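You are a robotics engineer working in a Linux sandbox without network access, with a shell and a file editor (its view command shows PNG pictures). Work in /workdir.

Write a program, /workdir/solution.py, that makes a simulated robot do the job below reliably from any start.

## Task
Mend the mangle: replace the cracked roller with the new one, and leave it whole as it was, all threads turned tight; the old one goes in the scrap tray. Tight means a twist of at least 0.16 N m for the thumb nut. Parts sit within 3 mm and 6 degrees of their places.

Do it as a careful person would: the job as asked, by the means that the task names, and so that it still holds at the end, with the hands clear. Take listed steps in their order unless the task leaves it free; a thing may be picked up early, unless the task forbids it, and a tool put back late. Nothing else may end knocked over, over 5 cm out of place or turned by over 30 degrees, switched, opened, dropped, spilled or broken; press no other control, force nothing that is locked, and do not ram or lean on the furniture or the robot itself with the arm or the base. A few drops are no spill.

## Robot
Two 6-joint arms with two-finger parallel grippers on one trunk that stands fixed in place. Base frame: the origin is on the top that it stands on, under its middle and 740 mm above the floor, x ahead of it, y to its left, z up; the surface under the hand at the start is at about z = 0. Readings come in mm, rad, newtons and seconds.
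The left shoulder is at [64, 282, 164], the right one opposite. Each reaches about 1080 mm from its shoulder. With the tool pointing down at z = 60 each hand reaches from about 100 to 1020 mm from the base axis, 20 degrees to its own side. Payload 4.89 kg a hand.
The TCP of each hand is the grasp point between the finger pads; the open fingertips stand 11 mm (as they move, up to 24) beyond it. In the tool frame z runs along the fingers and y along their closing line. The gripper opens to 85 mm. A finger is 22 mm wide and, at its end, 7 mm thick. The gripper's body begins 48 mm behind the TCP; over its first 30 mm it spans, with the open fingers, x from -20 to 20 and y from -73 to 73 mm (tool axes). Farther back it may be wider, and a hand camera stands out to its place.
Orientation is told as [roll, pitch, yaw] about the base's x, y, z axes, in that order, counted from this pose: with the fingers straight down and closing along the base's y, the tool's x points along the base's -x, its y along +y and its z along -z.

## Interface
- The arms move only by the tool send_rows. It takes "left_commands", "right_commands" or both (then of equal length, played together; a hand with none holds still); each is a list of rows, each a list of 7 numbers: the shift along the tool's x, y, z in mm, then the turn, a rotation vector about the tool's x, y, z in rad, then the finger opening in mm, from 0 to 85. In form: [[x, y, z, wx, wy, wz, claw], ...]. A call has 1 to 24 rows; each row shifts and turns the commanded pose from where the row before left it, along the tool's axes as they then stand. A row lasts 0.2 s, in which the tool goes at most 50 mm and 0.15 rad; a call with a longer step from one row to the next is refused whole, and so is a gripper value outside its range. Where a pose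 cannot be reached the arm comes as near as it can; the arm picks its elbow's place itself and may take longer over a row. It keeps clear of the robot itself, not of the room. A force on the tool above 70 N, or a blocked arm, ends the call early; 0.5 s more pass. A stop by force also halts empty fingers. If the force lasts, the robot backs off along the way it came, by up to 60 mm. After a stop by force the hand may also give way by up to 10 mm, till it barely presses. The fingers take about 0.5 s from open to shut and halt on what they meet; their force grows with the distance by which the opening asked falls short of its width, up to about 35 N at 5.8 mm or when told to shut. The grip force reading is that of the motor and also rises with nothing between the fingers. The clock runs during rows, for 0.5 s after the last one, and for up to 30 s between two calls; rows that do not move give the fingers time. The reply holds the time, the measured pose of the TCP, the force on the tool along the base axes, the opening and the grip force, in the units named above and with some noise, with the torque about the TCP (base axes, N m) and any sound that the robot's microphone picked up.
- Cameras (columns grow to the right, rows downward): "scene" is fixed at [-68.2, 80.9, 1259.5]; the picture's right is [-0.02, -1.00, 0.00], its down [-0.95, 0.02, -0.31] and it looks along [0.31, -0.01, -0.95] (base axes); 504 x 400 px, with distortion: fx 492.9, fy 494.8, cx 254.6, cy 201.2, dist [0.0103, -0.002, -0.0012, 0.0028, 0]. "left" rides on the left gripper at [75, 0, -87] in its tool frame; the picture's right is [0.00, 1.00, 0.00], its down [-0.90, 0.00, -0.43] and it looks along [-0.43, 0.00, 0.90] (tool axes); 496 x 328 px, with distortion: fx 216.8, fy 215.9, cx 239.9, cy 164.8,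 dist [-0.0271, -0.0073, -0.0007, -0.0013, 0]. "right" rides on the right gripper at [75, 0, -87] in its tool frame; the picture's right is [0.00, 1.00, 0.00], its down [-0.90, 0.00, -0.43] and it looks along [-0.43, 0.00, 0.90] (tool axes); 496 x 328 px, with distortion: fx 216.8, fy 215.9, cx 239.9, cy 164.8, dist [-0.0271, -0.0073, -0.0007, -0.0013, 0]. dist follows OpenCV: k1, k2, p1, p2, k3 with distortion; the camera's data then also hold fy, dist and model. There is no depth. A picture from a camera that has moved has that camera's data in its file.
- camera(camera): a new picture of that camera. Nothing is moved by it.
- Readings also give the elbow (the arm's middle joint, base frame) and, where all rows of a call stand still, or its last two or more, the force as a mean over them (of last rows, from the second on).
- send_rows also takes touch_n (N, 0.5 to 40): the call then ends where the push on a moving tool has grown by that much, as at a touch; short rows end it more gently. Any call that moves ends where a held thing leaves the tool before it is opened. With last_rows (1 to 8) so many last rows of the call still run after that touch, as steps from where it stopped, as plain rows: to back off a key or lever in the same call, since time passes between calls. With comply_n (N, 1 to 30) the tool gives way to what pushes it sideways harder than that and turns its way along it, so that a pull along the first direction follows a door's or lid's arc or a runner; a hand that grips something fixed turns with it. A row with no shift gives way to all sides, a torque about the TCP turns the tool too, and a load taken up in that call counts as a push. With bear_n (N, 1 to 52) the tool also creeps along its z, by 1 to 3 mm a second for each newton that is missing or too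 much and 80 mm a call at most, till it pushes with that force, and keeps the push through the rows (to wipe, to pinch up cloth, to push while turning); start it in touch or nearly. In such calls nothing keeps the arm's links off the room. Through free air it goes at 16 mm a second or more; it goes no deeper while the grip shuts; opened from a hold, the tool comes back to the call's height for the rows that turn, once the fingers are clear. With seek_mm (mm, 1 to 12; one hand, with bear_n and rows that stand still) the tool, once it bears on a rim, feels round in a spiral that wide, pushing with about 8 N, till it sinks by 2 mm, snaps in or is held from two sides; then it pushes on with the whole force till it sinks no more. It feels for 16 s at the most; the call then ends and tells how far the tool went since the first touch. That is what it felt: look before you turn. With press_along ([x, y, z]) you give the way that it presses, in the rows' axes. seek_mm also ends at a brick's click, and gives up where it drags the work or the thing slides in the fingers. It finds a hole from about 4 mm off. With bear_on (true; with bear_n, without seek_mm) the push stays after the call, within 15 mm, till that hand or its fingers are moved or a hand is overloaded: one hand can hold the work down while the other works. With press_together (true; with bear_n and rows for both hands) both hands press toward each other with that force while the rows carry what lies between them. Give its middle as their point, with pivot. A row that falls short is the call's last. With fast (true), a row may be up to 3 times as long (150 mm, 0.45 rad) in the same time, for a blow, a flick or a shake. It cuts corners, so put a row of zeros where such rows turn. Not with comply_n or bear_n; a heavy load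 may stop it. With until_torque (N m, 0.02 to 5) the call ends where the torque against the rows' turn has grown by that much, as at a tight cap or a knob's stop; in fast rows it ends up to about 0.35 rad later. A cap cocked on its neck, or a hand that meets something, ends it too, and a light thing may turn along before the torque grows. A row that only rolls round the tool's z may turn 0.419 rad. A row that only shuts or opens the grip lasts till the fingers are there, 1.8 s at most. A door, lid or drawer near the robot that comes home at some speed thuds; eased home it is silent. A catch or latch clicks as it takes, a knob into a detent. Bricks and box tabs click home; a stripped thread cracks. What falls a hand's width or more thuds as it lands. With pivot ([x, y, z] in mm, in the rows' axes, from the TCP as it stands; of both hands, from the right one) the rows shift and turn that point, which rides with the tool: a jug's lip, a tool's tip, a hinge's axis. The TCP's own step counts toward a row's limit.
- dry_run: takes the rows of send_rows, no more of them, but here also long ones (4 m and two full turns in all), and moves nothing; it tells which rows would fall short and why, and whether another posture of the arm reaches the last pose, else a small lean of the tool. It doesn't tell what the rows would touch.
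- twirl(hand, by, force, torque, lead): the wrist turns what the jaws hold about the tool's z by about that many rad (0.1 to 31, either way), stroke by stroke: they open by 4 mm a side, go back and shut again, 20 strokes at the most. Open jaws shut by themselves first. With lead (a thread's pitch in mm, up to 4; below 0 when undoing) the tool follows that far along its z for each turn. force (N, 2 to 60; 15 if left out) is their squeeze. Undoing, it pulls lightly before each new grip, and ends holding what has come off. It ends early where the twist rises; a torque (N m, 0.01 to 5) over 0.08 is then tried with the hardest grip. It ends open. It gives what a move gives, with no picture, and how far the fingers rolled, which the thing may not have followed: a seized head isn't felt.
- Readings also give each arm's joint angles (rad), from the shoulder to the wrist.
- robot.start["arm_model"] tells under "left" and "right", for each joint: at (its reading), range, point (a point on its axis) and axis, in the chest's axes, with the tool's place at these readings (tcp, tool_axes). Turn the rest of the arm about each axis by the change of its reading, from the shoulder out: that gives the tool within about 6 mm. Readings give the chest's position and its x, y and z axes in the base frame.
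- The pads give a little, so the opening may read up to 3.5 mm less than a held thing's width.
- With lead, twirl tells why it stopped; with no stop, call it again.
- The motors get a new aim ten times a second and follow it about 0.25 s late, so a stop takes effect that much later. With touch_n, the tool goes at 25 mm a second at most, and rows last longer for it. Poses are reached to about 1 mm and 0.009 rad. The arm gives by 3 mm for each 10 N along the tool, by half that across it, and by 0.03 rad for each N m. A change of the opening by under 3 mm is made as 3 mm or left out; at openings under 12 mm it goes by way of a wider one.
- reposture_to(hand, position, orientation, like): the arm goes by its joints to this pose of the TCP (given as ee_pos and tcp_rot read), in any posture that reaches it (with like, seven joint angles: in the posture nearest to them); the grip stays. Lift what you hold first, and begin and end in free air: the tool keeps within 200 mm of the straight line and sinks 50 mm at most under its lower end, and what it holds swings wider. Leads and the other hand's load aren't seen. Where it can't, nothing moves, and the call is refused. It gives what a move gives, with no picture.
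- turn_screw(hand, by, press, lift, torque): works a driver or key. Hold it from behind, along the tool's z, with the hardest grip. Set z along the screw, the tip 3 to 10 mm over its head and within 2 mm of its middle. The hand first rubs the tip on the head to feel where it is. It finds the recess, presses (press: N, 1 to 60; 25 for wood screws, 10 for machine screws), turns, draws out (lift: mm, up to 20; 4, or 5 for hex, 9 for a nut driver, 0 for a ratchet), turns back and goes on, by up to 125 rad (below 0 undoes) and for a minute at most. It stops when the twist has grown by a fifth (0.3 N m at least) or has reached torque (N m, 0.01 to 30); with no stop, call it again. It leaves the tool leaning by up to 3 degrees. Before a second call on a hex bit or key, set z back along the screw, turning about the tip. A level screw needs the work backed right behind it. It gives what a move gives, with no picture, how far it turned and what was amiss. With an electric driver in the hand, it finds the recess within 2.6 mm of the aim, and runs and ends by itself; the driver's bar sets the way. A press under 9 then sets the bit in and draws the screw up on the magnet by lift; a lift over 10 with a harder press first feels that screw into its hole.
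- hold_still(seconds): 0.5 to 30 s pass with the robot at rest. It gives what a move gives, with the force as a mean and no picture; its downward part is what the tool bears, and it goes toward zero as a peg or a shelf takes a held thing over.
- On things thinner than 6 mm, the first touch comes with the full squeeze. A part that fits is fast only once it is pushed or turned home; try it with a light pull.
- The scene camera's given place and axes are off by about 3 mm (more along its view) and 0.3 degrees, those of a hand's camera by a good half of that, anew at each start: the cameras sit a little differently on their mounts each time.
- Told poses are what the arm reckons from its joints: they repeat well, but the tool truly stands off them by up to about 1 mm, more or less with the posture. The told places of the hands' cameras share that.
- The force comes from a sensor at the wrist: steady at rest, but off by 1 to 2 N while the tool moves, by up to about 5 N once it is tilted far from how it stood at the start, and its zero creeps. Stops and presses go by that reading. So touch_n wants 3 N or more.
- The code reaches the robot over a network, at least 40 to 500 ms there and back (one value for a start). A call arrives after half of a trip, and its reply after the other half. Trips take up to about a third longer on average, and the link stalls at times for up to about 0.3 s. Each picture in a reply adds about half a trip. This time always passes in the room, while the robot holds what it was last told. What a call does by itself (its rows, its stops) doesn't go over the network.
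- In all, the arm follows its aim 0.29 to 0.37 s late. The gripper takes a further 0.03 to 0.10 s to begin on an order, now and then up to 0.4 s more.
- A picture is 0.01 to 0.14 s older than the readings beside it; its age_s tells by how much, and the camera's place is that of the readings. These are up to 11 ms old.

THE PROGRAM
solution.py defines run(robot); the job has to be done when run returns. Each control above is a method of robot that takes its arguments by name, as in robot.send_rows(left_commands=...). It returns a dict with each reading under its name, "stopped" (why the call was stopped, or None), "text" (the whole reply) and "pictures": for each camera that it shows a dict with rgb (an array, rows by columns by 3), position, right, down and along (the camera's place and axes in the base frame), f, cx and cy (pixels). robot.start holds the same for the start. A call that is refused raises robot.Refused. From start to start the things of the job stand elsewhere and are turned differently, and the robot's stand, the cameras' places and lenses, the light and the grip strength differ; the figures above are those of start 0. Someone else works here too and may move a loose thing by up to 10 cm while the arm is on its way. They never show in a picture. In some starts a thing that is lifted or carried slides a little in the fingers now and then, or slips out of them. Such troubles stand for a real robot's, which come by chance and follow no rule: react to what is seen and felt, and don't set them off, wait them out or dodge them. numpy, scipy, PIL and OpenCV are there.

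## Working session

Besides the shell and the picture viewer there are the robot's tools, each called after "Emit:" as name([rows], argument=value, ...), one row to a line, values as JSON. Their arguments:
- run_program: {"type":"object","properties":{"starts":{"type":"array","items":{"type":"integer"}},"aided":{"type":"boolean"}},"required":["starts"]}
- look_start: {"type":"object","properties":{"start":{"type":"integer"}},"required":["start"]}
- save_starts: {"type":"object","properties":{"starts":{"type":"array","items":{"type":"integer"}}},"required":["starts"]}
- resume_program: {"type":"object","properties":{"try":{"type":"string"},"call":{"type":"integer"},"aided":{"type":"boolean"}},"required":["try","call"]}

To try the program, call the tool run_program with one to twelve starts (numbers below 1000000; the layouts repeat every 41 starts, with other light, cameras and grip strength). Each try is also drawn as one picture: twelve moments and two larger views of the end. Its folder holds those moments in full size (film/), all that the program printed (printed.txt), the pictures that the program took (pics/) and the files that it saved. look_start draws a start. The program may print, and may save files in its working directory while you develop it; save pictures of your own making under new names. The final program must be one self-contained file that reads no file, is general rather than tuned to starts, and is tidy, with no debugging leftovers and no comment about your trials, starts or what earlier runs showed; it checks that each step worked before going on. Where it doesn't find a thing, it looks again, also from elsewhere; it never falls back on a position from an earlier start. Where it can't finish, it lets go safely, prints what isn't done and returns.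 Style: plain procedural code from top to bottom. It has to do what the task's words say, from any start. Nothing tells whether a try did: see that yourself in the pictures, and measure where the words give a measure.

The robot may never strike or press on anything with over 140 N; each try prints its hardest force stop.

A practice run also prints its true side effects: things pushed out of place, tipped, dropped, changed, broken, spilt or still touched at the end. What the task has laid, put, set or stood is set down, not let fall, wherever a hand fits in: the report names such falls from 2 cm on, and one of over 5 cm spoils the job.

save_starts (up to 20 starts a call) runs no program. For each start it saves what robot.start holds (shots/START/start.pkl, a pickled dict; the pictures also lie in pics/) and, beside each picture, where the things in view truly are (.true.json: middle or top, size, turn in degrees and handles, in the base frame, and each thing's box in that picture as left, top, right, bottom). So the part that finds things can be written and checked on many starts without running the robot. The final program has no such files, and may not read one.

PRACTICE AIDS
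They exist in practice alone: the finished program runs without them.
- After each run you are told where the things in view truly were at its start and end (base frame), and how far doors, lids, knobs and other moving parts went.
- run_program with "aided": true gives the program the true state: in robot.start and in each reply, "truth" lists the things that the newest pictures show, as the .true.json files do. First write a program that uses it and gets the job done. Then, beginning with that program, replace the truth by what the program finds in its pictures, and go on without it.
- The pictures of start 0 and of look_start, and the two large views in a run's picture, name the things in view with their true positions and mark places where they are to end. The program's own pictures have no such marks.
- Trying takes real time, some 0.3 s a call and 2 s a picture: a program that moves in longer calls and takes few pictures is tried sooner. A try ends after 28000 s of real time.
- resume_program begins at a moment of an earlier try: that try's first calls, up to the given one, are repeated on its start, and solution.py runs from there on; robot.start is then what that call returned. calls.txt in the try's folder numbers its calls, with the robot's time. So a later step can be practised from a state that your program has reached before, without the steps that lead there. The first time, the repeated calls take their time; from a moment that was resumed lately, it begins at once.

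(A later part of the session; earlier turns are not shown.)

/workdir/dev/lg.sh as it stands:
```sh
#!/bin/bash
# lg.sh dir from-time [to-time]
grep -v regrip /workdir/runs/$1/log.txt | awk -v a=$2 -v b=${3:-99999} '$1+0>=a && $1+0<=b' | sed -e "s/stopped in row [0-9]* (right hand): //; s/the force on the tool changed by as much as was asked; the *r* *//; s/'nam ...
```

Emit:
run_program(starts=[69,83,86,87,89,91,93,96,98,102,112,114], aided=true)

```text
start 69: the program ran to its end; ended at 1141 s after 554 calls; force stops 0; side effects: wr yoke is still touched; picture: runs/023_start69/film.png
truly, at the start (base frame, mm): new roller middle [274.0, 246.0, 21.0], turned 16.0 degrees; bearing block middle [348.0, 150.0, 166.0], turned -90.0 degrees; bearing block middle [348.0, -50.0, 166.0], turned -90.0 degrees; yoke bar middle [347.0, 50.0, 201.0], turned -90.0 degrees; thumb nut middle [348.0, 187.0, 217.0], turned -90.0 degrees; thumb nut middle [348.0, -87.0, 217.0], turned -90.0 degrees; cracked roller middle [349.0, 50.0, 130.0], turned -90.0 degrees; scrap top [368.0, -295.0, 4.0], turned -90.0 degrees; mangle leaflet middle [595.0, 332.0, 133.0], turned -87.0 degrees; cranked lower roller middle [348.0, 31.0, 84.0], turned to 0.0 degrees (shut 0.0, open 360.0)
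truly, at the end (base frame, mm): new roller middle [347.0, 51.0, 130.0], turned -90.0 degrees; bearing block middle [347.0, 149.0, 166.0], turned -90.0 degrees; bearing block middle [347.0, -50.0, 166.0], turned -90.0 degrees; yoke bar middle [59.0, 31.0, 17.0], turned -94.0 degrees; thumb nut middle [499.0, 32.0, 8.0], turned 68.0 degrees; thumb nut middle [230.0, -148.0, 8.0], turned 75.0 degrees; cracked roller middle [371.0, -302.0, 25.0], turned -178.0 degrees; scrap top [369.0, -295.0, 4.0], turned -90.0 degrees
truly, parts that move: cranked lower roller turns from 0 (shut) to 360 (open) degrees: 0 at the start, 0 to 0.9 on the way, 0.6 at the end
DROPPED the new roller
DROPPED the right block
DROPPED the yoke
Stopped: the yoke lies where it cannot be taken. Not done: the yoke (seat), the right nut (seat), the right nut (tightened), the left nut (seat), the left nut (tightened)

start 83: the program ran to its end; ended at 1521 s after 789 calls; force stops 1, the hardest at 70 N; side effects: none; picture: runs/023_start83/film.png
truly, at the start (base frame, mm): new roller middle [398.0, 16.0, 21.0], turned 171.0 degrees; bearing block middle [348.0, -150.0, 166.0], turned -90.0 degrees; bearing block middle [349.0, -349.0, 166.0], turned -90.0 degrees; yoke bar middle [348.0, -249.0, 201.0], turned -90.0 degrees; thumb nut middle [348.0, -113.0, 217.0], turned -90.0 degrees; thumb nut middle [349.0, -387.0, 217.0], turned -90.0 degrees; cracked roller middle [348.0, -249.0, 130.0], turned -90.0 degrees; scrap top [369.0, -595.0, 4.0], turned -90.0 degrees; cranked lower roller middle [348.0, -269.0, 84.0], turned to -12.3 degrees (shut 0.0, open 360.0); scrap tray middle [369.0, -595.0, 15.0], turned -90.0 degrees
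truly, at the end (base frame, mm): new roller middle [349.0, -248.0, 130.0], turned 90.0 degrees; bearing block middle [348.0, -150.0, 166.0], turned -90.0 degrees; bearing block middle [348.0, -350.0, 166.0], turned -90.0 degrees; yoke bar middle [348.0, -251.0, 201.0], turned -90.0 degrees; thumb nut middle [348.0, -113.0, 217.0], turned 81.0 degrees; thumb nut middle [349.0, -387.0, 217.0], turned 66.0 degrees; cracked roller middle [370.0, -591.0, 25.0], turned 180.0 degrees; scrap top [369.0, -595.0, 4.0], turned -90.0 degrees
truly, parts that move: cranked lower roller turns from 0 (shut) to 360 (open) degrees: -12.3 at the start, -12.4 to -12.2 on the way, -12.4 at the end
DROPPED the left block
DROPPED the yoke
the right nut is tight at 0.61 N m
DROPPED the left nut
the left nut is tight at 0.59 N m
The mangle is mended.

start 86: the program ran to its end; ended at 1447 s after 720 calls; force stops 0; side effects: none; picture: runs/023_start86/film.png
truly, at the start (base frame, mm): new roller middle [331.0, 318.0, 21.0], turned 120.0 degrees; bearing block middle [248.0, 250.0, 166.0], turned -90.0 degrees; bearing block middle [248.0, 50.0, 166.0], turned -90.0 degrees; yoke bar middle [247.0, 150.0, 201.0], turned -90.0 degrees; thumb nut middle [248.0, 287.0, 217.0], turned -90.0 degrees; thumb nut middle [248.0, 13.0, 217.0], turned -90.0 degrees; cracked roller middle [249.0, 150.0, 130.0], turned -90.0 degrees; scrap top [268.0, -195.0, 4.0], turned -90.0 degrees; mangle leaflet middle [550.0, 499.0, 133.0], turned -86.0 degrees; cranked lower roller middle [248.0, 131.0, 84.0], turned to 0.0 degrees (shut 0.0, open 360.0)
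truly, at the end (base frame, mm): new roller middle [249.0, 151.0, 130.0], turned -90.0 degrees; bearing block middle [248.0, 250.0, 166.0], turned -90.0 degrees; bearing block middle [248.0, 50.0, 166.0], turned -90.0 degrees; yoke bar middle [248.0, 151.0, 201.0], turned -90.0 degrees; thumb nut middle [248.0, 287.0, 217.0], turned -4.0 degrees; thumb nut middle [248.0, 13.0, 217.0], turned -125.0 degrees; cracked roller middle [268.0, -194.0, 25.0], turned 180.0 degrees
truly, parts that move: cranked lower roller turns from 0 (shut) to 360 (open) degrees: 0 at the start, 0 to 0.1 on the way, 0.1 at the end
DROPPED the left block
DROPPED the left block
DROPPED the yoke
DROPPED the right nut
the right nut is tight at 0.58 N m
the left nut is tight at 0.59 N m
The mangle is mended.

start 87: the program ran to its end; ended at 219 s after 117 calls; force stops 0; side effects: none; picture: runs/023_start87/film.png
truly, at the start (base frame, mm): new roller middle [326.0, 296.0, 21.0], turned 96.0 degrees; bearing block middle [248.0, 250.0, 166.0], turned -90.0 degrees; bearing block middle [248.0, 50.0, 166.0], turned -90.0 degrees; yoke bar middle [247.0, 150.0, 201.0], turned -90.0 degrees; thumb nut middle [248.0, 287.0, 217.0], turned -90.0 degrees; thumb nut middle [248.0, 13.0, 217.0], turned -90.0 degrees; cracked roller middle [249.0, 150.0, 130.0], turned -90.0 degrees; scrap top [268.0, -195.0, 4.0], turned -90.0 degrees; mangle leaflet middle [508.0, 432.0, 133.0], turned -93.0 degrees
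truly, at the end (base frame, mm): new roller middle [326.0, 296.0, 21.0], turned 96.0 degrees; bearing block middle [248.0, 250.0, 166.0], turned -90.0 degrees; bearing block middle [248.0, 50.0, 166.0], turned -90.0 degrees; yoke bar middle [247.0, 150.0, 201.0], turned -90.0 degrees; thumb nut middle [248.0, 287.0, 217.0], turned -90.0 degrees; thumb nut middle [241.0, 17.0, 20.0], turned -111.0 degrees; cracked roller middle [249.0, 150.0, 130.0], turned -90.0 degrees; scrap top [268.0, -195.0, 4.0], turned -90.0 degrees; cranked lower roller middle [248.0, 131.0, 84.0], turned to 0.0 degrees (shut 0.0, open 360.0)
truly, parts that move: cranked lower roller turns from 0 (shut) to 360 (open) degrees: 0 at the start, 0 to 0 on the way, 0 at the end
DROPPED the right nut
DROPPED the right nut
Stopped: the right nut lies where it cannot be taken. Not done: the right nut (table), the left nut (unscrewed), the left nut (table), the yoke (table), the right block (table), the left block (table), the cracked roller (tray), the new roller (seat), the right block (seat), the left block (seat), the yoke (seat), the right nut (seat), the right nut (tightened), the left nut (seat), the left nut (tightened)

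start 89: the program ran to its end; ended at 1345 s after 668 calls; force stops 0; side effects: none; picture: runs/023_start89/film.png
truly, at the start (base frame, mm): new roller middle [447.0, 131.0, 21.0], turned 98.0 degrees; bearing block middle [348.0, 150.0, 166.0], turned -90.0 degrees; bearing block middle [348.0, -50.0, 166.0], turned -90.0 degrees; yoke bar middle [347.0, 50.0, 201.0], turned -90.0 degrees; thumb nut middle [348.0, 187.0, 217.0], turned -90.0 degrees; thumb nut middle [348.0, -87.0, 217.0], turned -90.0 degrees; cracked roller middle [349.0, 50.0, 130.0], turned -90.0 degrees; scrap top [368.0, -295.0, 4.0], turned -90.0 degrees; cranked lower roller middle [348.0, 31.0, 84.0], turned to 0.0 degrees (shut 0.0, open 360.0)
truly, at the end (base frame, mm): new roller middle [349.0, 50.0, 130.0], turned -90.0 degrees; bearing block middle [347.0, 150.0, 166.0], turned -90.0 degrees; bearing block middle [347.0, -49.0, 166.0], turned -90.0 degrees; yoke bar middle [348.0, 50.0, 201.0], turned -90.0 degrees; thumb nut middle [348.0, 187.0, 217.0], turned -61.0 degrees; thumb nut middle [348.0, -87.0, 217.0], turned -130.0 degrees; cracked roller middle [369.0, -298.0, 25.0], turned -180.0 degrees; scrap top [369.0, -295.0, 4.0], turned -90.0 degrees
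truly, parts that move: cranked lower roller turns from 0 (shut) to 360 (open) degrees: 0 at the start, 0 to 0.2 on the way, 0.2 at the end
DROPPED the left block
DROPPED the left block
DROPPED the yoke
the right nut is tight at 0.48 N m
the left nut is tight at 0.43 N m
The mangle is mended.

start 91: the program ran to its end; ended at 1263 s after 587 calls; force stops 0; side effects: none; picture: runs/023_start91/film.png
truly, at the start (base frame, mm): new roller middle [209.0, 173.0, 21.0], turned 87.0 degrees; bearing block middle [298.0, 150.0, 166.0], turned -90.0 degrees; bearing block middle [298.0, -50.0, 166.0], turned -90.0 degrees; yoke bar middle [297.0, 50.0, 201.0], turned -90.0 degrees; thumb nut middle [298.0, 187.0, 217.0], turned -90.0 degrees; thumb nut middle [298.0, -87.0, 217.0], turned -90.0 degrees; cracked roller middle [299.0, 50.0, 130.0], turned -90.0 degrees; scrap top [318.0, -295.0, 4.0], turned -90.0 degrees; cranked lower roller middle [298.0, 31.0, 84.0], turned to 0.0 degrees (shut 0.0, open 360.0)
truly, at the end (base frame, mm): new roller middle [297.0, 51.0, 130.0], turned -90.0 degrees; bearing block middle [411.0, 240.0, 27.0], turned 180.0 degrees; bearing block middle [440.0, -31.0, 27.0], turned 180.0 degrees; yoke bar middle [561.0, -60.0, 8.0], turned -90.0 degrees; thumb nut middle [439.0, 89.0, 8.0], turned -112.0 degrees; thumb nut middle [409.0, -151.0, 8.0], turned 45.0 degrees; cracked roller middle [321.0, -299.0, 25.0], turned -179.0 degrees
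truly, parts that move: cranked lower roller turns from 0 (shut) to 360 (open) degrees: 0 at the start, 0 to 0.2 on the way, 0.2 at the end
DROPPED the new roller
Stopped: the new roller is not to be found. Not done: the new roller (seat), the right block (seat), the left block (seat), the yoke (seat), the right nut (seat), the right nut (tightened), the left nut (seat), the left nut (tightened)

start 93: the program ran to its end; ended at 1184 s after 632 calls; force stops 0; side effects: none; picture: runs/023_start93/film.png
truly, at the start (base frame, mm): new roller middle [284.0, 322.0, 21.0], turned -171.0 degrees; bearing block middle [348.0, 150.0, 166.0], turned -90.0 degrees; bearing block middle [348.0, -50.0, 166.0], turned -90.0 degrees; yoke bar middle [347.0, 50.0, 201.0], turned -90.0 degrees; thumb nut middle [348.0, 187.0, 217.0], turned -90.0 degrees; thumb nut middle [348.0, -87.0, 217.0], turned -90.0 degrees; cracked roller middle [349.0, 50.0, 130.0], turned -90.0 degrees; scrap top [368.0, -295.0, 4.0], turned -90.0 degrees; mangle leaflet middle [589.0, 316.0, 133.0], turned -79.0 degrees; cranked lower roller middle [348.0, 31.0, 84.0], turned to 0.0 degrees (shut 0.0, open 360.0); roller cradle middle [358.0, 380.0, 13.0], turned 0.0 degrees
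truly, at the end (base frame, mm): new roller middle [347.0, 49.0, 130.0], turned -90.0 degrees; bearing block middle [347.0, 149.0, 166.0], turned -90.0 degrees; bearing block middle [349.0, -50.0, 166.0], turned -90.0 degrees; yoke bar middle [349.0, 50.0, 201.0], turned -90.0 degrees; thumb nut middle [348.0, 186.0, 217.0], turned 61.0 degrees; thumb nut middle [348.0, -87.0, 217.0], turned -84.0 degrees; cracked roller middle [368.0, -291.0, 25.0], turned 180.0 degrees; scrap top [368.0, -295.0, 4.0], turned -90.0 degrees; cranked lower roller middle [348.0, 31.0, 84.0], turned to -1.0 degrees (shut 0.0, open 360.0); mangle leaflet middle [589.0, 316.0, 133.0], turned -79.0 degrees; roller cradle middle [358.0, 380.0, 13.0], turned 0.0 degrees
truly, parts that move: cranked lower roller turns from 0 (shut) to 360 (open) degrees: 0 at the start, -1 to 0 on the way, -1 at the end
DROPPED the left block
DROPPED the yoke
the right nut is tight at 0.47 N m
DROPPED the left nut
Stopped: the left nut is not on its rod. Not done: the left nut (tightened)

start 96: the program ran to its end; ended at 2043 s after 919 calls; force stops 0; side effects: none; picture: runs/023_start96/film.png
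truly, at the start (base frame, mm): new roller middle [232.0, 152.0, 21.0], turned 5.0 degrees; bearing block middle [298.0, 50.0, 166.0], turned -90.0 degrees; bearing block middle [298.0, -150.0, 166.0], turned -90.0 degrees; yoke bar middle [297.0, -50.0, 201.0], turned -90.0 degrees; thumb nut middle [298.0, 87.0, 217.0], turned -90.0 degrees; thumb nut middle [298.0, -187.0, 217.0], turned -90.0 degrees; cracked roller middle [299.0, -50.0, 130.0], turned -90.0 degrees; scrap top [318.0, -395.0, 4.0], turned -90.0 degrees; cranked lower roller middle [298.0, -69.0, 84.0], turned to 0.0 degrees (shut 0.0, open 360.0)
truly, at the end (base frame, mm): new roller middle [298.0, -49.0, 130.0], turned -90.0 degrees; bearing block middle [297.0, 51.0, 166.0], turned -90.0 degrees; bearing block middle [297.0, -150.0, 166.0], turned -90.0 degrees; yoke bar middle [298.0, -51.0, 201.0], turned -90.0 degrees; thumb nut middle [298.0, 87.0, 217.0], turned -91.0 degrees; thumb nut middle [298.0, -187.0, 217.0], turned -1.0 degrees; cracked roller middle [315.0, -396.0, 25.0], turned 0.0 degrees; scrap top [318.0, -395.0, 4.0], turned -90.0 degrees
truly, parts that move: cranked lower roller turns from 0 (shut) to 360 (open) degrees: 0 at the start, -2.2 to 0 on the way, -2.1 at the end
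DROPPED the new roller
DROPPED the right block
DROPPED the yoke
the right nut is tight at 0.58 N m
the left nut is tight at 0.62 N m
The mangle is mended.

start 98: the program ran to its end; ended at 963 s after 462 calls; force stops 0; side effects: none; picture: runs/023_start98/film.png
truly, at the start (base frame, mm): new roller middle [511.0, 250.0, 21.0], turned 106.0 degrees; bearing block middle [348.0, 150.0, 166.0], turned -90.0 degrees; bearing block middle [348.0, -50.0, 166.0], turned -90.0 degrees; yoke bar middle [348.0, 50.0, 201.0], turned -90.0 degrees; thumb nut middle [348.0, 187.0, 217.0], turned -90.0 degrees; thumb nut middle [348.0, -87.0, 217.0], turned -90.0 degrees; cracked roller middle [348.0, 50.0, 130.0], turned -90.0 degrees; scrap top [368.0, -295.0, 4.0], turned -90.0 degrees; mangle leaflet middle [639.0, 413.0, 133.0], turned -91.0 degrees; cranked lower roller middle [348.0, 31.0, 84.0], turned to 0.0 degrees (shut 0.0, open 360.0)
truly, at the end (base frame, mm): new roller middle [348.0, 49.0, 130.0], turned -90.0 degrees; bearing block middle [349.0, 150.0, 166.0], turned 90.0 degrees; bearing block middle [349.0, -50.0, 166.0], turned -90.0 degrees; yoke bar middle [261.0, 272.0, 8.0], turned -180.0 degrees; thumb nut middle [501.0, 2.0, 8.0], turned 68.0 degrees; thumb nut middle [231.0, -149.0, 8.0], turned 23.0 degrees; cracked roller middle [369.0, -291.0, 25.0], turned 180.0 degrees; scrap top [368.0, -295.0, 4.0], turned -90.0 degrees; cranked lower roller middle [348.0, 31.0, 84.0], turned to -7.1 degrees (shut 0.0, open 360.0); roller cradle middle [358.0, 380.0, 13.0], turned 0.0 degrees
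truly, parts that move: cranked lower roller turns from 0 (shut) to 360 (open) degrees: 0 at the start, -7.1 to 0 on the way, -7.1 at the end
DROPPED the right nut
DROPPED the left nut
DROPPED the left block
DROPPED the yoke
Stopped: the yoke lies where it cannot be taken. Not done: the yoke (seat), the right nut (seat), the right nut (tightened), the left nut (seat), the left nut (tightened)

start 102: the program ran to its end; ended at 1772 s after 934 calls; force stops 0; side effects: none; picture: runs/023_start102/film.png
truly, at the start (base frame, mm): new roller middle [202.0, 159.0, 21.0], turned -114.0 degrees; bearing block middle [298.0, 100.0, 166.0], turned -90.0 degrees; bearing block middle [298.0, -100.0, 166.0], turned -90.0 degrees; yoke bar middle [297.0, 0.0, 201.0], turned -90.0 degrees; thumb nut middle [298.0, 137.0, 217.0], turned -90.0 degrees; thumb nut middle [298.0, -137.0, 217.0], turned -90.0 degrees; cracked roller middle [299.0, 0.0, 130.0], turned -90.0 degrees; scrap top [318.0, -345.0, 4.0], turned -90.0 degrees; cranked lower roller middle [298.0, -19.0, 84.0], turned to 0.0 degrees (shut 0.0, open 360.0); mangle leaflet middle [544.0, 384.0, 133.0], turned -83.0 degrees
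truly, at the end (base frame, mm): new roller middle [299.0, 1.0, 130.0], turned -90.0 degrees; bearing block middle [298.0, 99.0, 166.0], turned -90.0 degrees; bearing block middle [298.0, -99.0, 166.0], turned 90.0 degrees; yoke bar middle [297.0, 1.0, 201.0], turned -90.0 degrees; thumb nut middle [298.0, 137.0, 217.0], turned -160.0 degrees; thumb nut middle [298.0, -137.0, 217.0], turned 65.0 degrees; cracked roller middle [317.0, -349.0, 25.0], turned 180.0 degrees
truly, parts that move: cranked lower roller turns from 0 (shut) to 360 (open) degrees: 0 at the start, 0 to 0.4 on the way, 0.1 at the end
DROPPED the new roller
DROPPED the right block
DROPPED the left block
DROPPED the yoke
the right nut is tight at 0.57 N m
the left nut is tight at 0.45 N m
The mangle is mended.

start 112: the program ran to its end; ended at 1244 s after 619 calls; force stops 0; side effects: none; picture: runs/023_start112/film.png
truly, at the start (base frame, mm): new roller middle [552.0, 116.0, 21.0], turned -81.0 degrees; bearing block middle [348.0, 50.0, 166.0], turned -90.0 degrees; bearing block middle [348.0, -150.0, 166.0], turned -90.0 degrees; yoke bar middle [347.0, -50.0, 201.0], turned -90.0 degrees; thumb nut middle [348.0, 87.0, 217.0], turned -90.0 degrees; thumb nut middle [348.0, -187.0, 217.0], turned -90.0 degrees; cracked roller middle [349.0, -50.0, 130.0], turned -90.0 degrees; scrap top [368.0, -395.0, 4.0], turned -90.0 degrees; cranked lower roller middle [348.0, -69.0, 84.0], turned to 0.0 degrees (shut 0.0, open 360.0)
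truly, at the end (base frame, mm): new roller middle [349.0, -50.0, 130.0], turned 90.0 degrees; bearing block middle [347.0, 49.0, 166.0], turned -90.0 degrees; bearing block middle [347.0, -150.0, 166.0], turned -90.0 degrees; yoke bar middle [348.0, -51.0, 201.0], turned -90.0 degrees; thumb nut middle [348.0, 87.0, 217.0], turned -136.0 degrees; thumb nut middle [348.0, -187.0, 217.0], turned 76.0 degrees; cracked roller middle [367.0, -399.0, 25.0], turned -180.0 degrees; scrap top [368.0, -395.0, 4.0], turned -90.0 degrees
truly, parts that move: cranked lower roller turns from 0 (shut) to 360 (open) degrees: 0 at the start, 0 to 0.4 on the way, 0.4 at the end
DROPPED the right block
DROPPED the yoke
DROPPED the right nut
the right nut is tight at 0.53 N m
the left nut is tight at 0.52 N m
The mangle is mended.

start 114: the program ran to its end; ended at 1107 s after 543 calls; force stops 0; side effects: none; picture: runs/023_start114/film.png
truly, at the start (base frame, mm): new roller middle [341.0, 305.0, 21.0], turned -100.0 degrees; bearing block middle [198.0, 300.0, 166.0], turned -90.0 degrees; bearing block middle [198.0, 100.0, 166.0], turned -90.0 degrees; yoke bar middle [197.0, 200.0, 201.0], turned -90.0 degrees; thumb nut middle [198.0, 337.0, 217.0], turned -90.0 degrees; thumb nut middle [198.0, 63.0, 217.0], turned -90.0 degrees; cracked roller middle [199.0, 200.0, 130.0], turned -90.0 degrees; scrap top [218.0, -145.0, 4.0], turned -90.0 degrees; cranked lower roller middle [198.0, 181.0, 84.0], turned to 0.0 degrees (shut 0.0, open 360.0)
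truly, at the end (base frame, mm): new roller middle [197.0, 201.0, 130.0], turned 90.0 degrees; bearing block middle [199.0, 300.0, 166.0], turned -90.0 degrees; bearing block middle [199.0, 100.0, 166.0], turned -90.0 degrees; yoke bar middle [198.0, 200.0, 201.0], turned -90.0 degrees; thumb nut middle [198.0, 337.0, 217.0], turned -123.0 degrees; thumb nut middle [198.0, 63.0, 217.0], turned 32.0 degrees; cracked roller middle [220.0, -142.0, 25.0], turned -1.0 degrees; scrap top [218.0, -145.0, 4.0], turned -90.0 degrees
truly, parts that move: cranked lower roller turns from 0 (shut) to 360 (open) degrees: 0 at the start, 0 to 0.2 on the way, 0.2 at the end
DROPPED the yoke
the right nut is tight at 0.58 N m
the left nut is tight at 0.73 N m
The mangle is mended.
```

```bash
cd /workdir/dev && for s in 69 87 91 93 98; do echo "--- $s"; t=$(grep DROPPED ../runs/023_start$s/log.txt | tail -1 | cut -d' ' -f1); [ $s = 87 ] && t=150; W=185 ./lg.sh 023_start$s $t | grep -v TEXT | head -16; done; echo '--- 93b'; tail -12 ../runs/023_start93/log.txt | cut -c1-200; echo --- 83; grep -n -B6 -A4 "70 N\|above 70\|force on the tool" ../runs/023_start83/log.txt | grep -v "changed by\|regrip" | grep -B3 -A3 "STOP" | cut -c1-220 | head -30
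```

```text
--- 69
899 DROPPED yoke r [349.3, 49.2, 289.7] [-0.002, -0.002, 1.569] F[-0.1, 0.4, 0.7] op 0.0 
934 trace p38 yoke [349.3 49.2 271.9] -> None {'yoke bar', 'centre': [59, 31, 17], 'yaw': -94, 'tilt': 82, 'foot_top_z': [0, 34]} 6.7s
982 trace p44 yoke [63.2 73.1 16. ] -> None {'yoke bar', 'centre': [59, 31, 17], 'yaw': -94, 'tilt': 82, 'foot_top_z': [0, 34]} 6.8s
1018 trace p48 yoke [ 66. 114.7 16. ] -> None {'yoke bar', 'centre': [59, 31, 17], 'yaw': -94, 'tilt': 83, 'foot_top_z': [0, 34]} 6.4s
1140 trace p60 yoke [412.7 840.4 16. ] -> [148.3 836. 16. ] yaw 0.2 z [ 0. -1. 0.] | err [ 89.3 805. -1. ] tyaw -94.0 tilt 83 table axis [1, 0, 0] 6.9s
1140 plan yoke seat NONE 0.0s
1140 plan yoke table NONE 0.7s
1140 Stopped: yoke lies where it cannot be taken. Not done: yoke (seat), right nut (seat), right nut (tightened), left nut (seat), left nut (tightened)
--- 87
161 DROPPED right nut r [248.4, 12.7, 268.1] [0.007, -0.002, 0.003] F[-0.5, -0.2, -0.3] op 0.0 
168 plan right nut table right [247.9 12.8 243.5] [ 0. 0. -0.1] jaw 45 off [ 0. 0. 18.5] way [[0, 0, 24]] 0.0s
179 take p6 True r [246.9, 12, 267.4] [-0.009, 0.003, -0.007] F[-0.6, 0.2, -0.7] op 28.0 
185 DROPPED right nut r [368.5, -20.4, 290.1] [0, 0, 2.887] F[-1.6, -0.1, 0.5] op 0.0 heard: thud
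196 sight p7 x1 right nut [368.5 -20.4 10. ] -> [241.5 17. 20. ] yaw -48.8 z [0. 0. 1.] | err [0.5 0. 0. ] tyaw -111.0 tilt 0 0.4s
204 sight p8 x1 right nut [241.5 17. 20. ] -> [239.9 17.7 20. ] yaw 54.7 z [0. 0. 1.] | err [-1.1 0.7 -0. ] tyaw -111.0 tilt 0 0.5s
208 sight p9 x2 right nut [239.9 17.7 20. ] -> [240.2 17.9 20. ] yaw 162.0 z [0. 0. 1.] | err [-0.8 0.9 -0. ] tyaw -111.0 tilt 0 0.8s
212 sight p10 x3 right nut [240.2 17.9 20. ] -> [240.1 17.8 20. ] yaw 162.0 z [0. 0. 1.] | err [-0.9 0.8 0. ] tyaw -111.0 tilt 0 1.4s
212 plan right nut table NONE 0.8s
212 plan right nut table NONE 0.8s
212 Stopped: right nut lies where it cannot be taken. Not done: right nut (table), left nut (unscrewed), left nut (table), yoke (table), right block (table), left block (table), cracked
--- 91
568 DROPPED new roller r [299.5, 50.3, 290.7] [0.004, 0.005, 1.574] F[0.1, 0.7, -1] op 0.0 
606 trace p18 new roller [299.4 50.2 277.7] -> None {'new roller', 'centre': [297, 51, 130], 'yaw': -90, 'tilt': 56, 'foot_top_z': [101, 159]} 6.2s
774 route right [ 229.8 -641. 399.3] [ 188.3 -147.3 310. ] [array([ 229.8, -641. , 399.3]), array([ 339.1, -394.2, 354.6]), array([ 188.3, -147.3, 310. ])] 0.3s
807 trace p35 new roller [ 188.3 -147.3 21. ] -> None {'new roller', 'centre': [297, 51, 130], 'yaw': -90, 'tilt': 56, 'foot_top_z': [101, 159]} 5.7s
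843 trace p39 new roller [ 246.4 -135.8 21. ] -> None {'new roller', 'centre': [297, 51, 130], 'yaw': -90, 'tilt': 56, 'foot_top_z': [101, 159]} 5.2s
880 trace p43 new roller [ 267.2 -134.5 21. ] -> None {'new roller', 'centre': [297, 51, 130], 'yaw': -90, 'tilt': 56, 'foot_top_z': [101, 159]} 4.6s
913 trace p47 new roller [ 162.2 -150. 21. ] -> None {'new roller', 'centre': [297, 51, 130], 'yaw': -90, 'tilt': 56, 'foot_top_z': [101, 159]} 5.8s
1028 trace p58 new roller [184.3 43.7 21. ] -> None {'new roller', 'centre': [297, 51, 130], 'yaw': -90, 'tilt': 56, 'foot_top_z': [101, 159]} 7.4s
1067 trace p62 new roller [183.4 22.4 21. ] -> None {'new roller', 'centre': [297, 51, 130], 'yaw': -90, 'tilt': 56, 'foot_top_z': [101, 159]} 7.0s
1105 trace p66 new roller [183.8 68.2 21. ] -> None {'new roller', 'centre': [297, 51, 130], 'yaw': -90, 'tilt': 56, 'foot_top_z': [101, 159]} 7.8s
1144 trace p70 new roller [ 107.8 -117.6 21. ] -> None {'new roller', 'centre': [297, 51, 130], 'yaw': -90, 'tilt': 56, 'foot_top_z': [101, 159]} 8.2s
1263 Stopped: new roller is not to be found. Not done: new roller (seat), right block (seat), left block (seat), yoke (seat), right nut (seat), right nut (tightened), left nut (seat), l
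--- 93
1030 DROPPED left nut r [348.5, 186.3, 289.6] [0.004, -0.003, -0.003] F[-0.3, 0.1, -0.3] op 0.0 
1038 plan left nut seat NONE 0.0s
1038 plan left nut table right [347.8 186.7 243.5] [ 0. 0. -0.] jaw 45 off [ 0. 0. 18.5] way [[0, 0, 24]] 0.2s
1050 take p42 False r [347.6, 186.5, 288.3] [-0.002, -0.002, -0.003] F[-0.2, 0.5, -0.1] op 45.2 
1050 plan left nut seat NONE 0.0s
1050 plan left nut table right [347.8 186.7 243.5] [ 0. 0. -30.] jaw 45 off [ 0. 0. 18.5] way [[0, 0, 24]] 0.4s
1062 take p42 False r [347.7, 186.7, 288.4] [0, -0.002, -0.527] F[0.2, 0.1, 0.5] op 45.2 
1066 sight p43 x1 left nut [347.8 186.7 10. ] -> [484. 141.9 14.5] yaw -10.2 z [-0.2 -1. 0. ] | err [3. 2.9 6.5] tyaw -149.0 tilt 180 0.3s
1071 sight p44 x1 left nut [484. 141.9 14.5] -> [480.4 139.4 8. ] yaw -8.2 z [0. 0. 1.] | err [-0.6 0.4 -0. ] tyaw -149.0 tilt 180 0.3s
1077 sight p45 x2 left nut [480.4 139.4 8. ] -> [480.9 139.2 8. ] yaw 73.5 z [0. 0. 1.] | err [-0.1 0.2 0. ] tyaw -149.0 tilt 180 0.7s
1088 sight p46 x3 left nut [480.9 139.2 8. ] -> [481.2 138.9 8. ] yaw 136.5 z [0. 0. 1.] | err [ 0.2 -0.1 0. ] tyaw -149.0 tilt 180 1.4s
1088 plan left nut seat right [481.2 138.9 26.5] [ 0. 0. 136.5] jaw 45 off [ 0. 0. 18.5] way [[0, 0, 45]] 0.0s
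1104 take p47 True [480.9 138.9 8. ] yaw -43.5 z [0. 0. 1.] | err [-0.1 -0.1 0. ] tyaw -149.0 tilt 180 r [481, 138.5, 71.2] [-0.005, -0.002, 2.384] F[-0.2, 0.3, -0.4] op 28.1 
1111 hold p48 nut [-1.1 0. 23.4] tilt [0. 0. 0.] err [-0.4 0.3 4.6]
1116 hold p49 nut [-1.2 0.1 23.4] tilt [0. 0. 0.] err [-0.9 -0.1 4.9]
1122 STOP {'touch_n': 10} [345.8, 187, 257.5] [0.004, -0.002, 0] F[-0.4, 0.6, 0.5] op 28.1 
--- 98
862 DROPPED yoke r [348.7, 50.1, 292.8] [0.01, 0, 1.576] F[0.4, 0.4, 0.2] op 0.0 
899 trace p38 yoke [348.5 50.1 275. ] -> [346.8 49.9 201. ] yaw 90.1 z [0. 0. 1.] | err [-1.2 -0.1 -0. ] tyaw -90.0 tilt 3 seat axis [-0, 1, 0] 9.8s
915 sight p39 x1 right nut [ 230.3 -149.1 10. ] -> [ 230.2 -149. 8. ] yaw 66.8 z [0. 0. 1.] | err [-0.8 -0. -0. ] tyaw 23.0 tilt 0 0.4s
921 sight p40 x1 left nut [499.1 1.5 10. ] -> [499.2 1.5 8. ] yaw 0.2 z [0. 0. 1.] | err [-1.8 -0.5 -0. ] tyaw 68.0 tilt 0 0.3s
921 plan yoke seat NONE 0.0s
921 plan yoke table right [346.8 49.9 218.8] [ 0. 0. 90.1] jaw 48 off [ 0. 0. 17.8] way [[0, 0, 48]] 0.1s
939 take p40 True r [346.4, 49.9, 266.6] [-0.002, 0.003, 1.571] F[-0.4, 0.8, -1.7] op 32.0 
950 STOP {'touch_n': 5} [260, 271.3, 26.5] [0.002, 0, 0.003] F[0.3, 0.8, 1.6] op 32.0 
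950 lay_down True [260. 270.2 8. ] [0. 1.1 0.5]
957 sight p41 x1 yoke [260. 271.3 10. ] -> [262.3 270.9 2.8] yaw 0.2 z [0. 0. 1.] | err [ 1.3 -1.1 -5.2] tyaw -180.0 tilt 0 0.9s
957 plan yoke seat NONE 0.0s
957 plan yoke table NONE 0.5s
957 Stopped: yoke lies where it cannot be taken. Not done: yoke (seat), right nut (seat), right nut (tightened), left nut (seat), left nut (tightened)
--- 93b
1127   hold p51 nut [-1.2  0.  23.1] tilt [0. 0. 0.] err [-0.2  0.1  5.3]
1135   hold p52 nut [-1.3  0.  23.1] tilt [0. 0. 0.] err [-1.4  0.5  5.8]
1141   STOP {'touch_n': 14} stopped in row 6 (right hand): the force on the tool changed by as much as was asked; the  r [346.4, 185.6, 256.9] [-0.002, -0.005, -0.004] F[0.1, 1.4, 0.5] T[-0.11, -0.13,
1141   hold p53 nut [-0.9  0.1 22.3] tilt [0. 0. 0.] err [-0.4 -0.4  4.4]
1145   STOP {'bear_n': 10, 'seek_mm': 4} stopped in row 2 (right hand): it sank and bears again, or is held from two sides; the com r [347.6, 186.5, 234.2] [-0.002, 0.003, -0.003] F[-0.7, 0.5, 5.1] T[
1146   hold p54 nut [-1.   0.  22.3] tilt [0. 0. 0.] err [-0.6 -0.4  4.9]
1154   hold p55 nut [-1.   0.  22.4] tilt [0. 0. 0.] err [-0.5  0.1  5.3]
1160   STOP {'touch_n': 18} stopped in row 6 (right hand): the force on the tool changed by as much as was asked; the  r [344.7, 186.4, 255.3] [-0.005, -0.005, 0.005] F[0.3, 0.2, 0.0] T[-0.05, 0.03, 0
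1160   hold p56 nut [-0.1  0.1 19.4] tilt [0. 0. 0.] err [ 0.1 -0.6  4.1]
1166   STOP {'bear_n': 10, 'seek_mm': 4} stopped in row 2 (right hand): it sank and bears again, or is held from two sides; the com r [347.9, 186.4, 242.3] [0.0, 0.002, 0.003] F[1.4, 1.3, 6.4] T[-0.08
1166   fit_in True [ 0.1 -0.3 -2.1]
1181 Stopped: the left nut is not on its rod. Not done: the left nut (tightened)
--- 83
59-482   make_out p13 the scrap tray [ 369.9 -594.2   15. ] yaw 180.0 z [0. 0. 1.] | err [0.9 0.8 0. ] tyaw -90.0 tilt 0
60-482 == bring the new roller seat
--
65-556   STOP {} stopped in row 9 (left hand): the arm was blocked; the commanded pose is now the measured  l [540.0, 400.9, 356.0] [-0.006, 0.009, 0.297] F[-0.3, 0.5, 0.1] T[-0.07, -0.05, 0.02] op 85.2 
66-559   STOP {} stopped in row 3 (left hand): the arm was blocked; the commanded pose is now the measured  l [566.2, 398.8, 345.7] [-0.003, 0.01, 0.321] F[-0.8, 0.1, -0.2] T[-0.02, -0.11, 0.01] op 85.2 
67-562   STOP {} stopped in row 3 (left hand): the arm was blocked; the commanded pose is now the measured  l [578.5, 397.3, 335.4] [-0.005, 0.012, 0.344] F[-1.1, 0.8, -0.1] T[-0.12, -0.16, 0.01] op 85.2 
68-565   STOP {} stopped in row 3 (left hand): the arm was blocked; the commanded pose is now the measured  l [602.7, 396.1, 327.4] [-0.005, 0.009, 0.37] F[-0.8, 0.7, -0.1] T[-0.11, -0.11, 0.0] op 85.2 
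69-574   STOP {} stopped in row 8 (left hand): the arm was blocked; the commanded pose is now the measured  l [447.4, 414.2, 315.8] [0.0, 0.007, 0.284] F[-1.1, 0.6, 0.1] T[-0.09, -0.16, 0.01] op 85.2 
70-578   STOP {} stopped in row 3 (left hand): the arm was blocked; the commanded pose is now the measured  l [492.9, 408.8, 307.3] [-0.002, -0.009, 0.323] F[-1.0, 0.1, -0.2] T[-0.03, -0.15, 0.01] op 85.2 
71:581   STOP {} stopped in row 9 (left hand): the force on the tool passed its limit at 70 N (the readings l [757.6, 384.2, 224.7] [0.002, -0.001, 0.606] F[-3.2, 0.6, -1.5] T[-0.12, -0.34, 0.08] op 85.2 
72-602   sight p18 x1 the new roller [405.5   9.7  10. ] -> [398.   16.6  19.7] yaw 170.8 z [0. 0. 1.] | err [ 0.   0.6 -1.3] tyaw 171.0 tilt 95 0.4s
73-602 plan the new roller seat NONE 0.1s
74-602 plan the new roller table left [398.9   4.4  37.1] [ -36.1  -16.4 -177.5] jaw 58 off [ 4.7  0.  20.8] way [[0.0, 0.0, 45.0]] 1.0s
--
141-1150   take p56 True [ 469.7 -177.4    8.3] yaw -90.2 z [0. 0. 1.] | err [ 0.7 -1.4  0.3] tyaw 90.0 tilt 180 r [470.1, -177.6, 71.5] [0.002, -0.002, 1.564] F[-0.5, 0.4, -1.2] T[-0.05, -0.08, -0.01] op 32.0 
142-1159   hold p57 yoke [ 0.  -0.1 22.5] tilt [-0.  -0.1  0.1] err [ 1.5  0.5 -0.6]
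144-1164   hold p58 yoke [ 0.  -0.1 22. ] tilt [-0.   0.5  0.1] err [ 1.9  0.5 -1.8]
145-1169   STOP {'bear_n': 10, 'seek_mm': 4} stopped in row 2 (right hand): it sank and bears again, or is held from two sides; the com r [348.6, -248.7, 224.1] [0.005, -0.005, -1.567] F[-0.2, 1.9, 5.9] T[0.01, -0.12, 0.
146-1169   fit_in True [0.1 0.9 1.1]
147-1172 == bring the right nut seat
148-1177   sight p59 x1 the right nut [ 501.6 -444.8   10. ] -> [ 501.5 -444.7    8. ] yaw 177.5 z [0. 0. 1.] | err [ 0.5  0.3 -0. ] tyaw 68.0 tilt 0 0.3s
```

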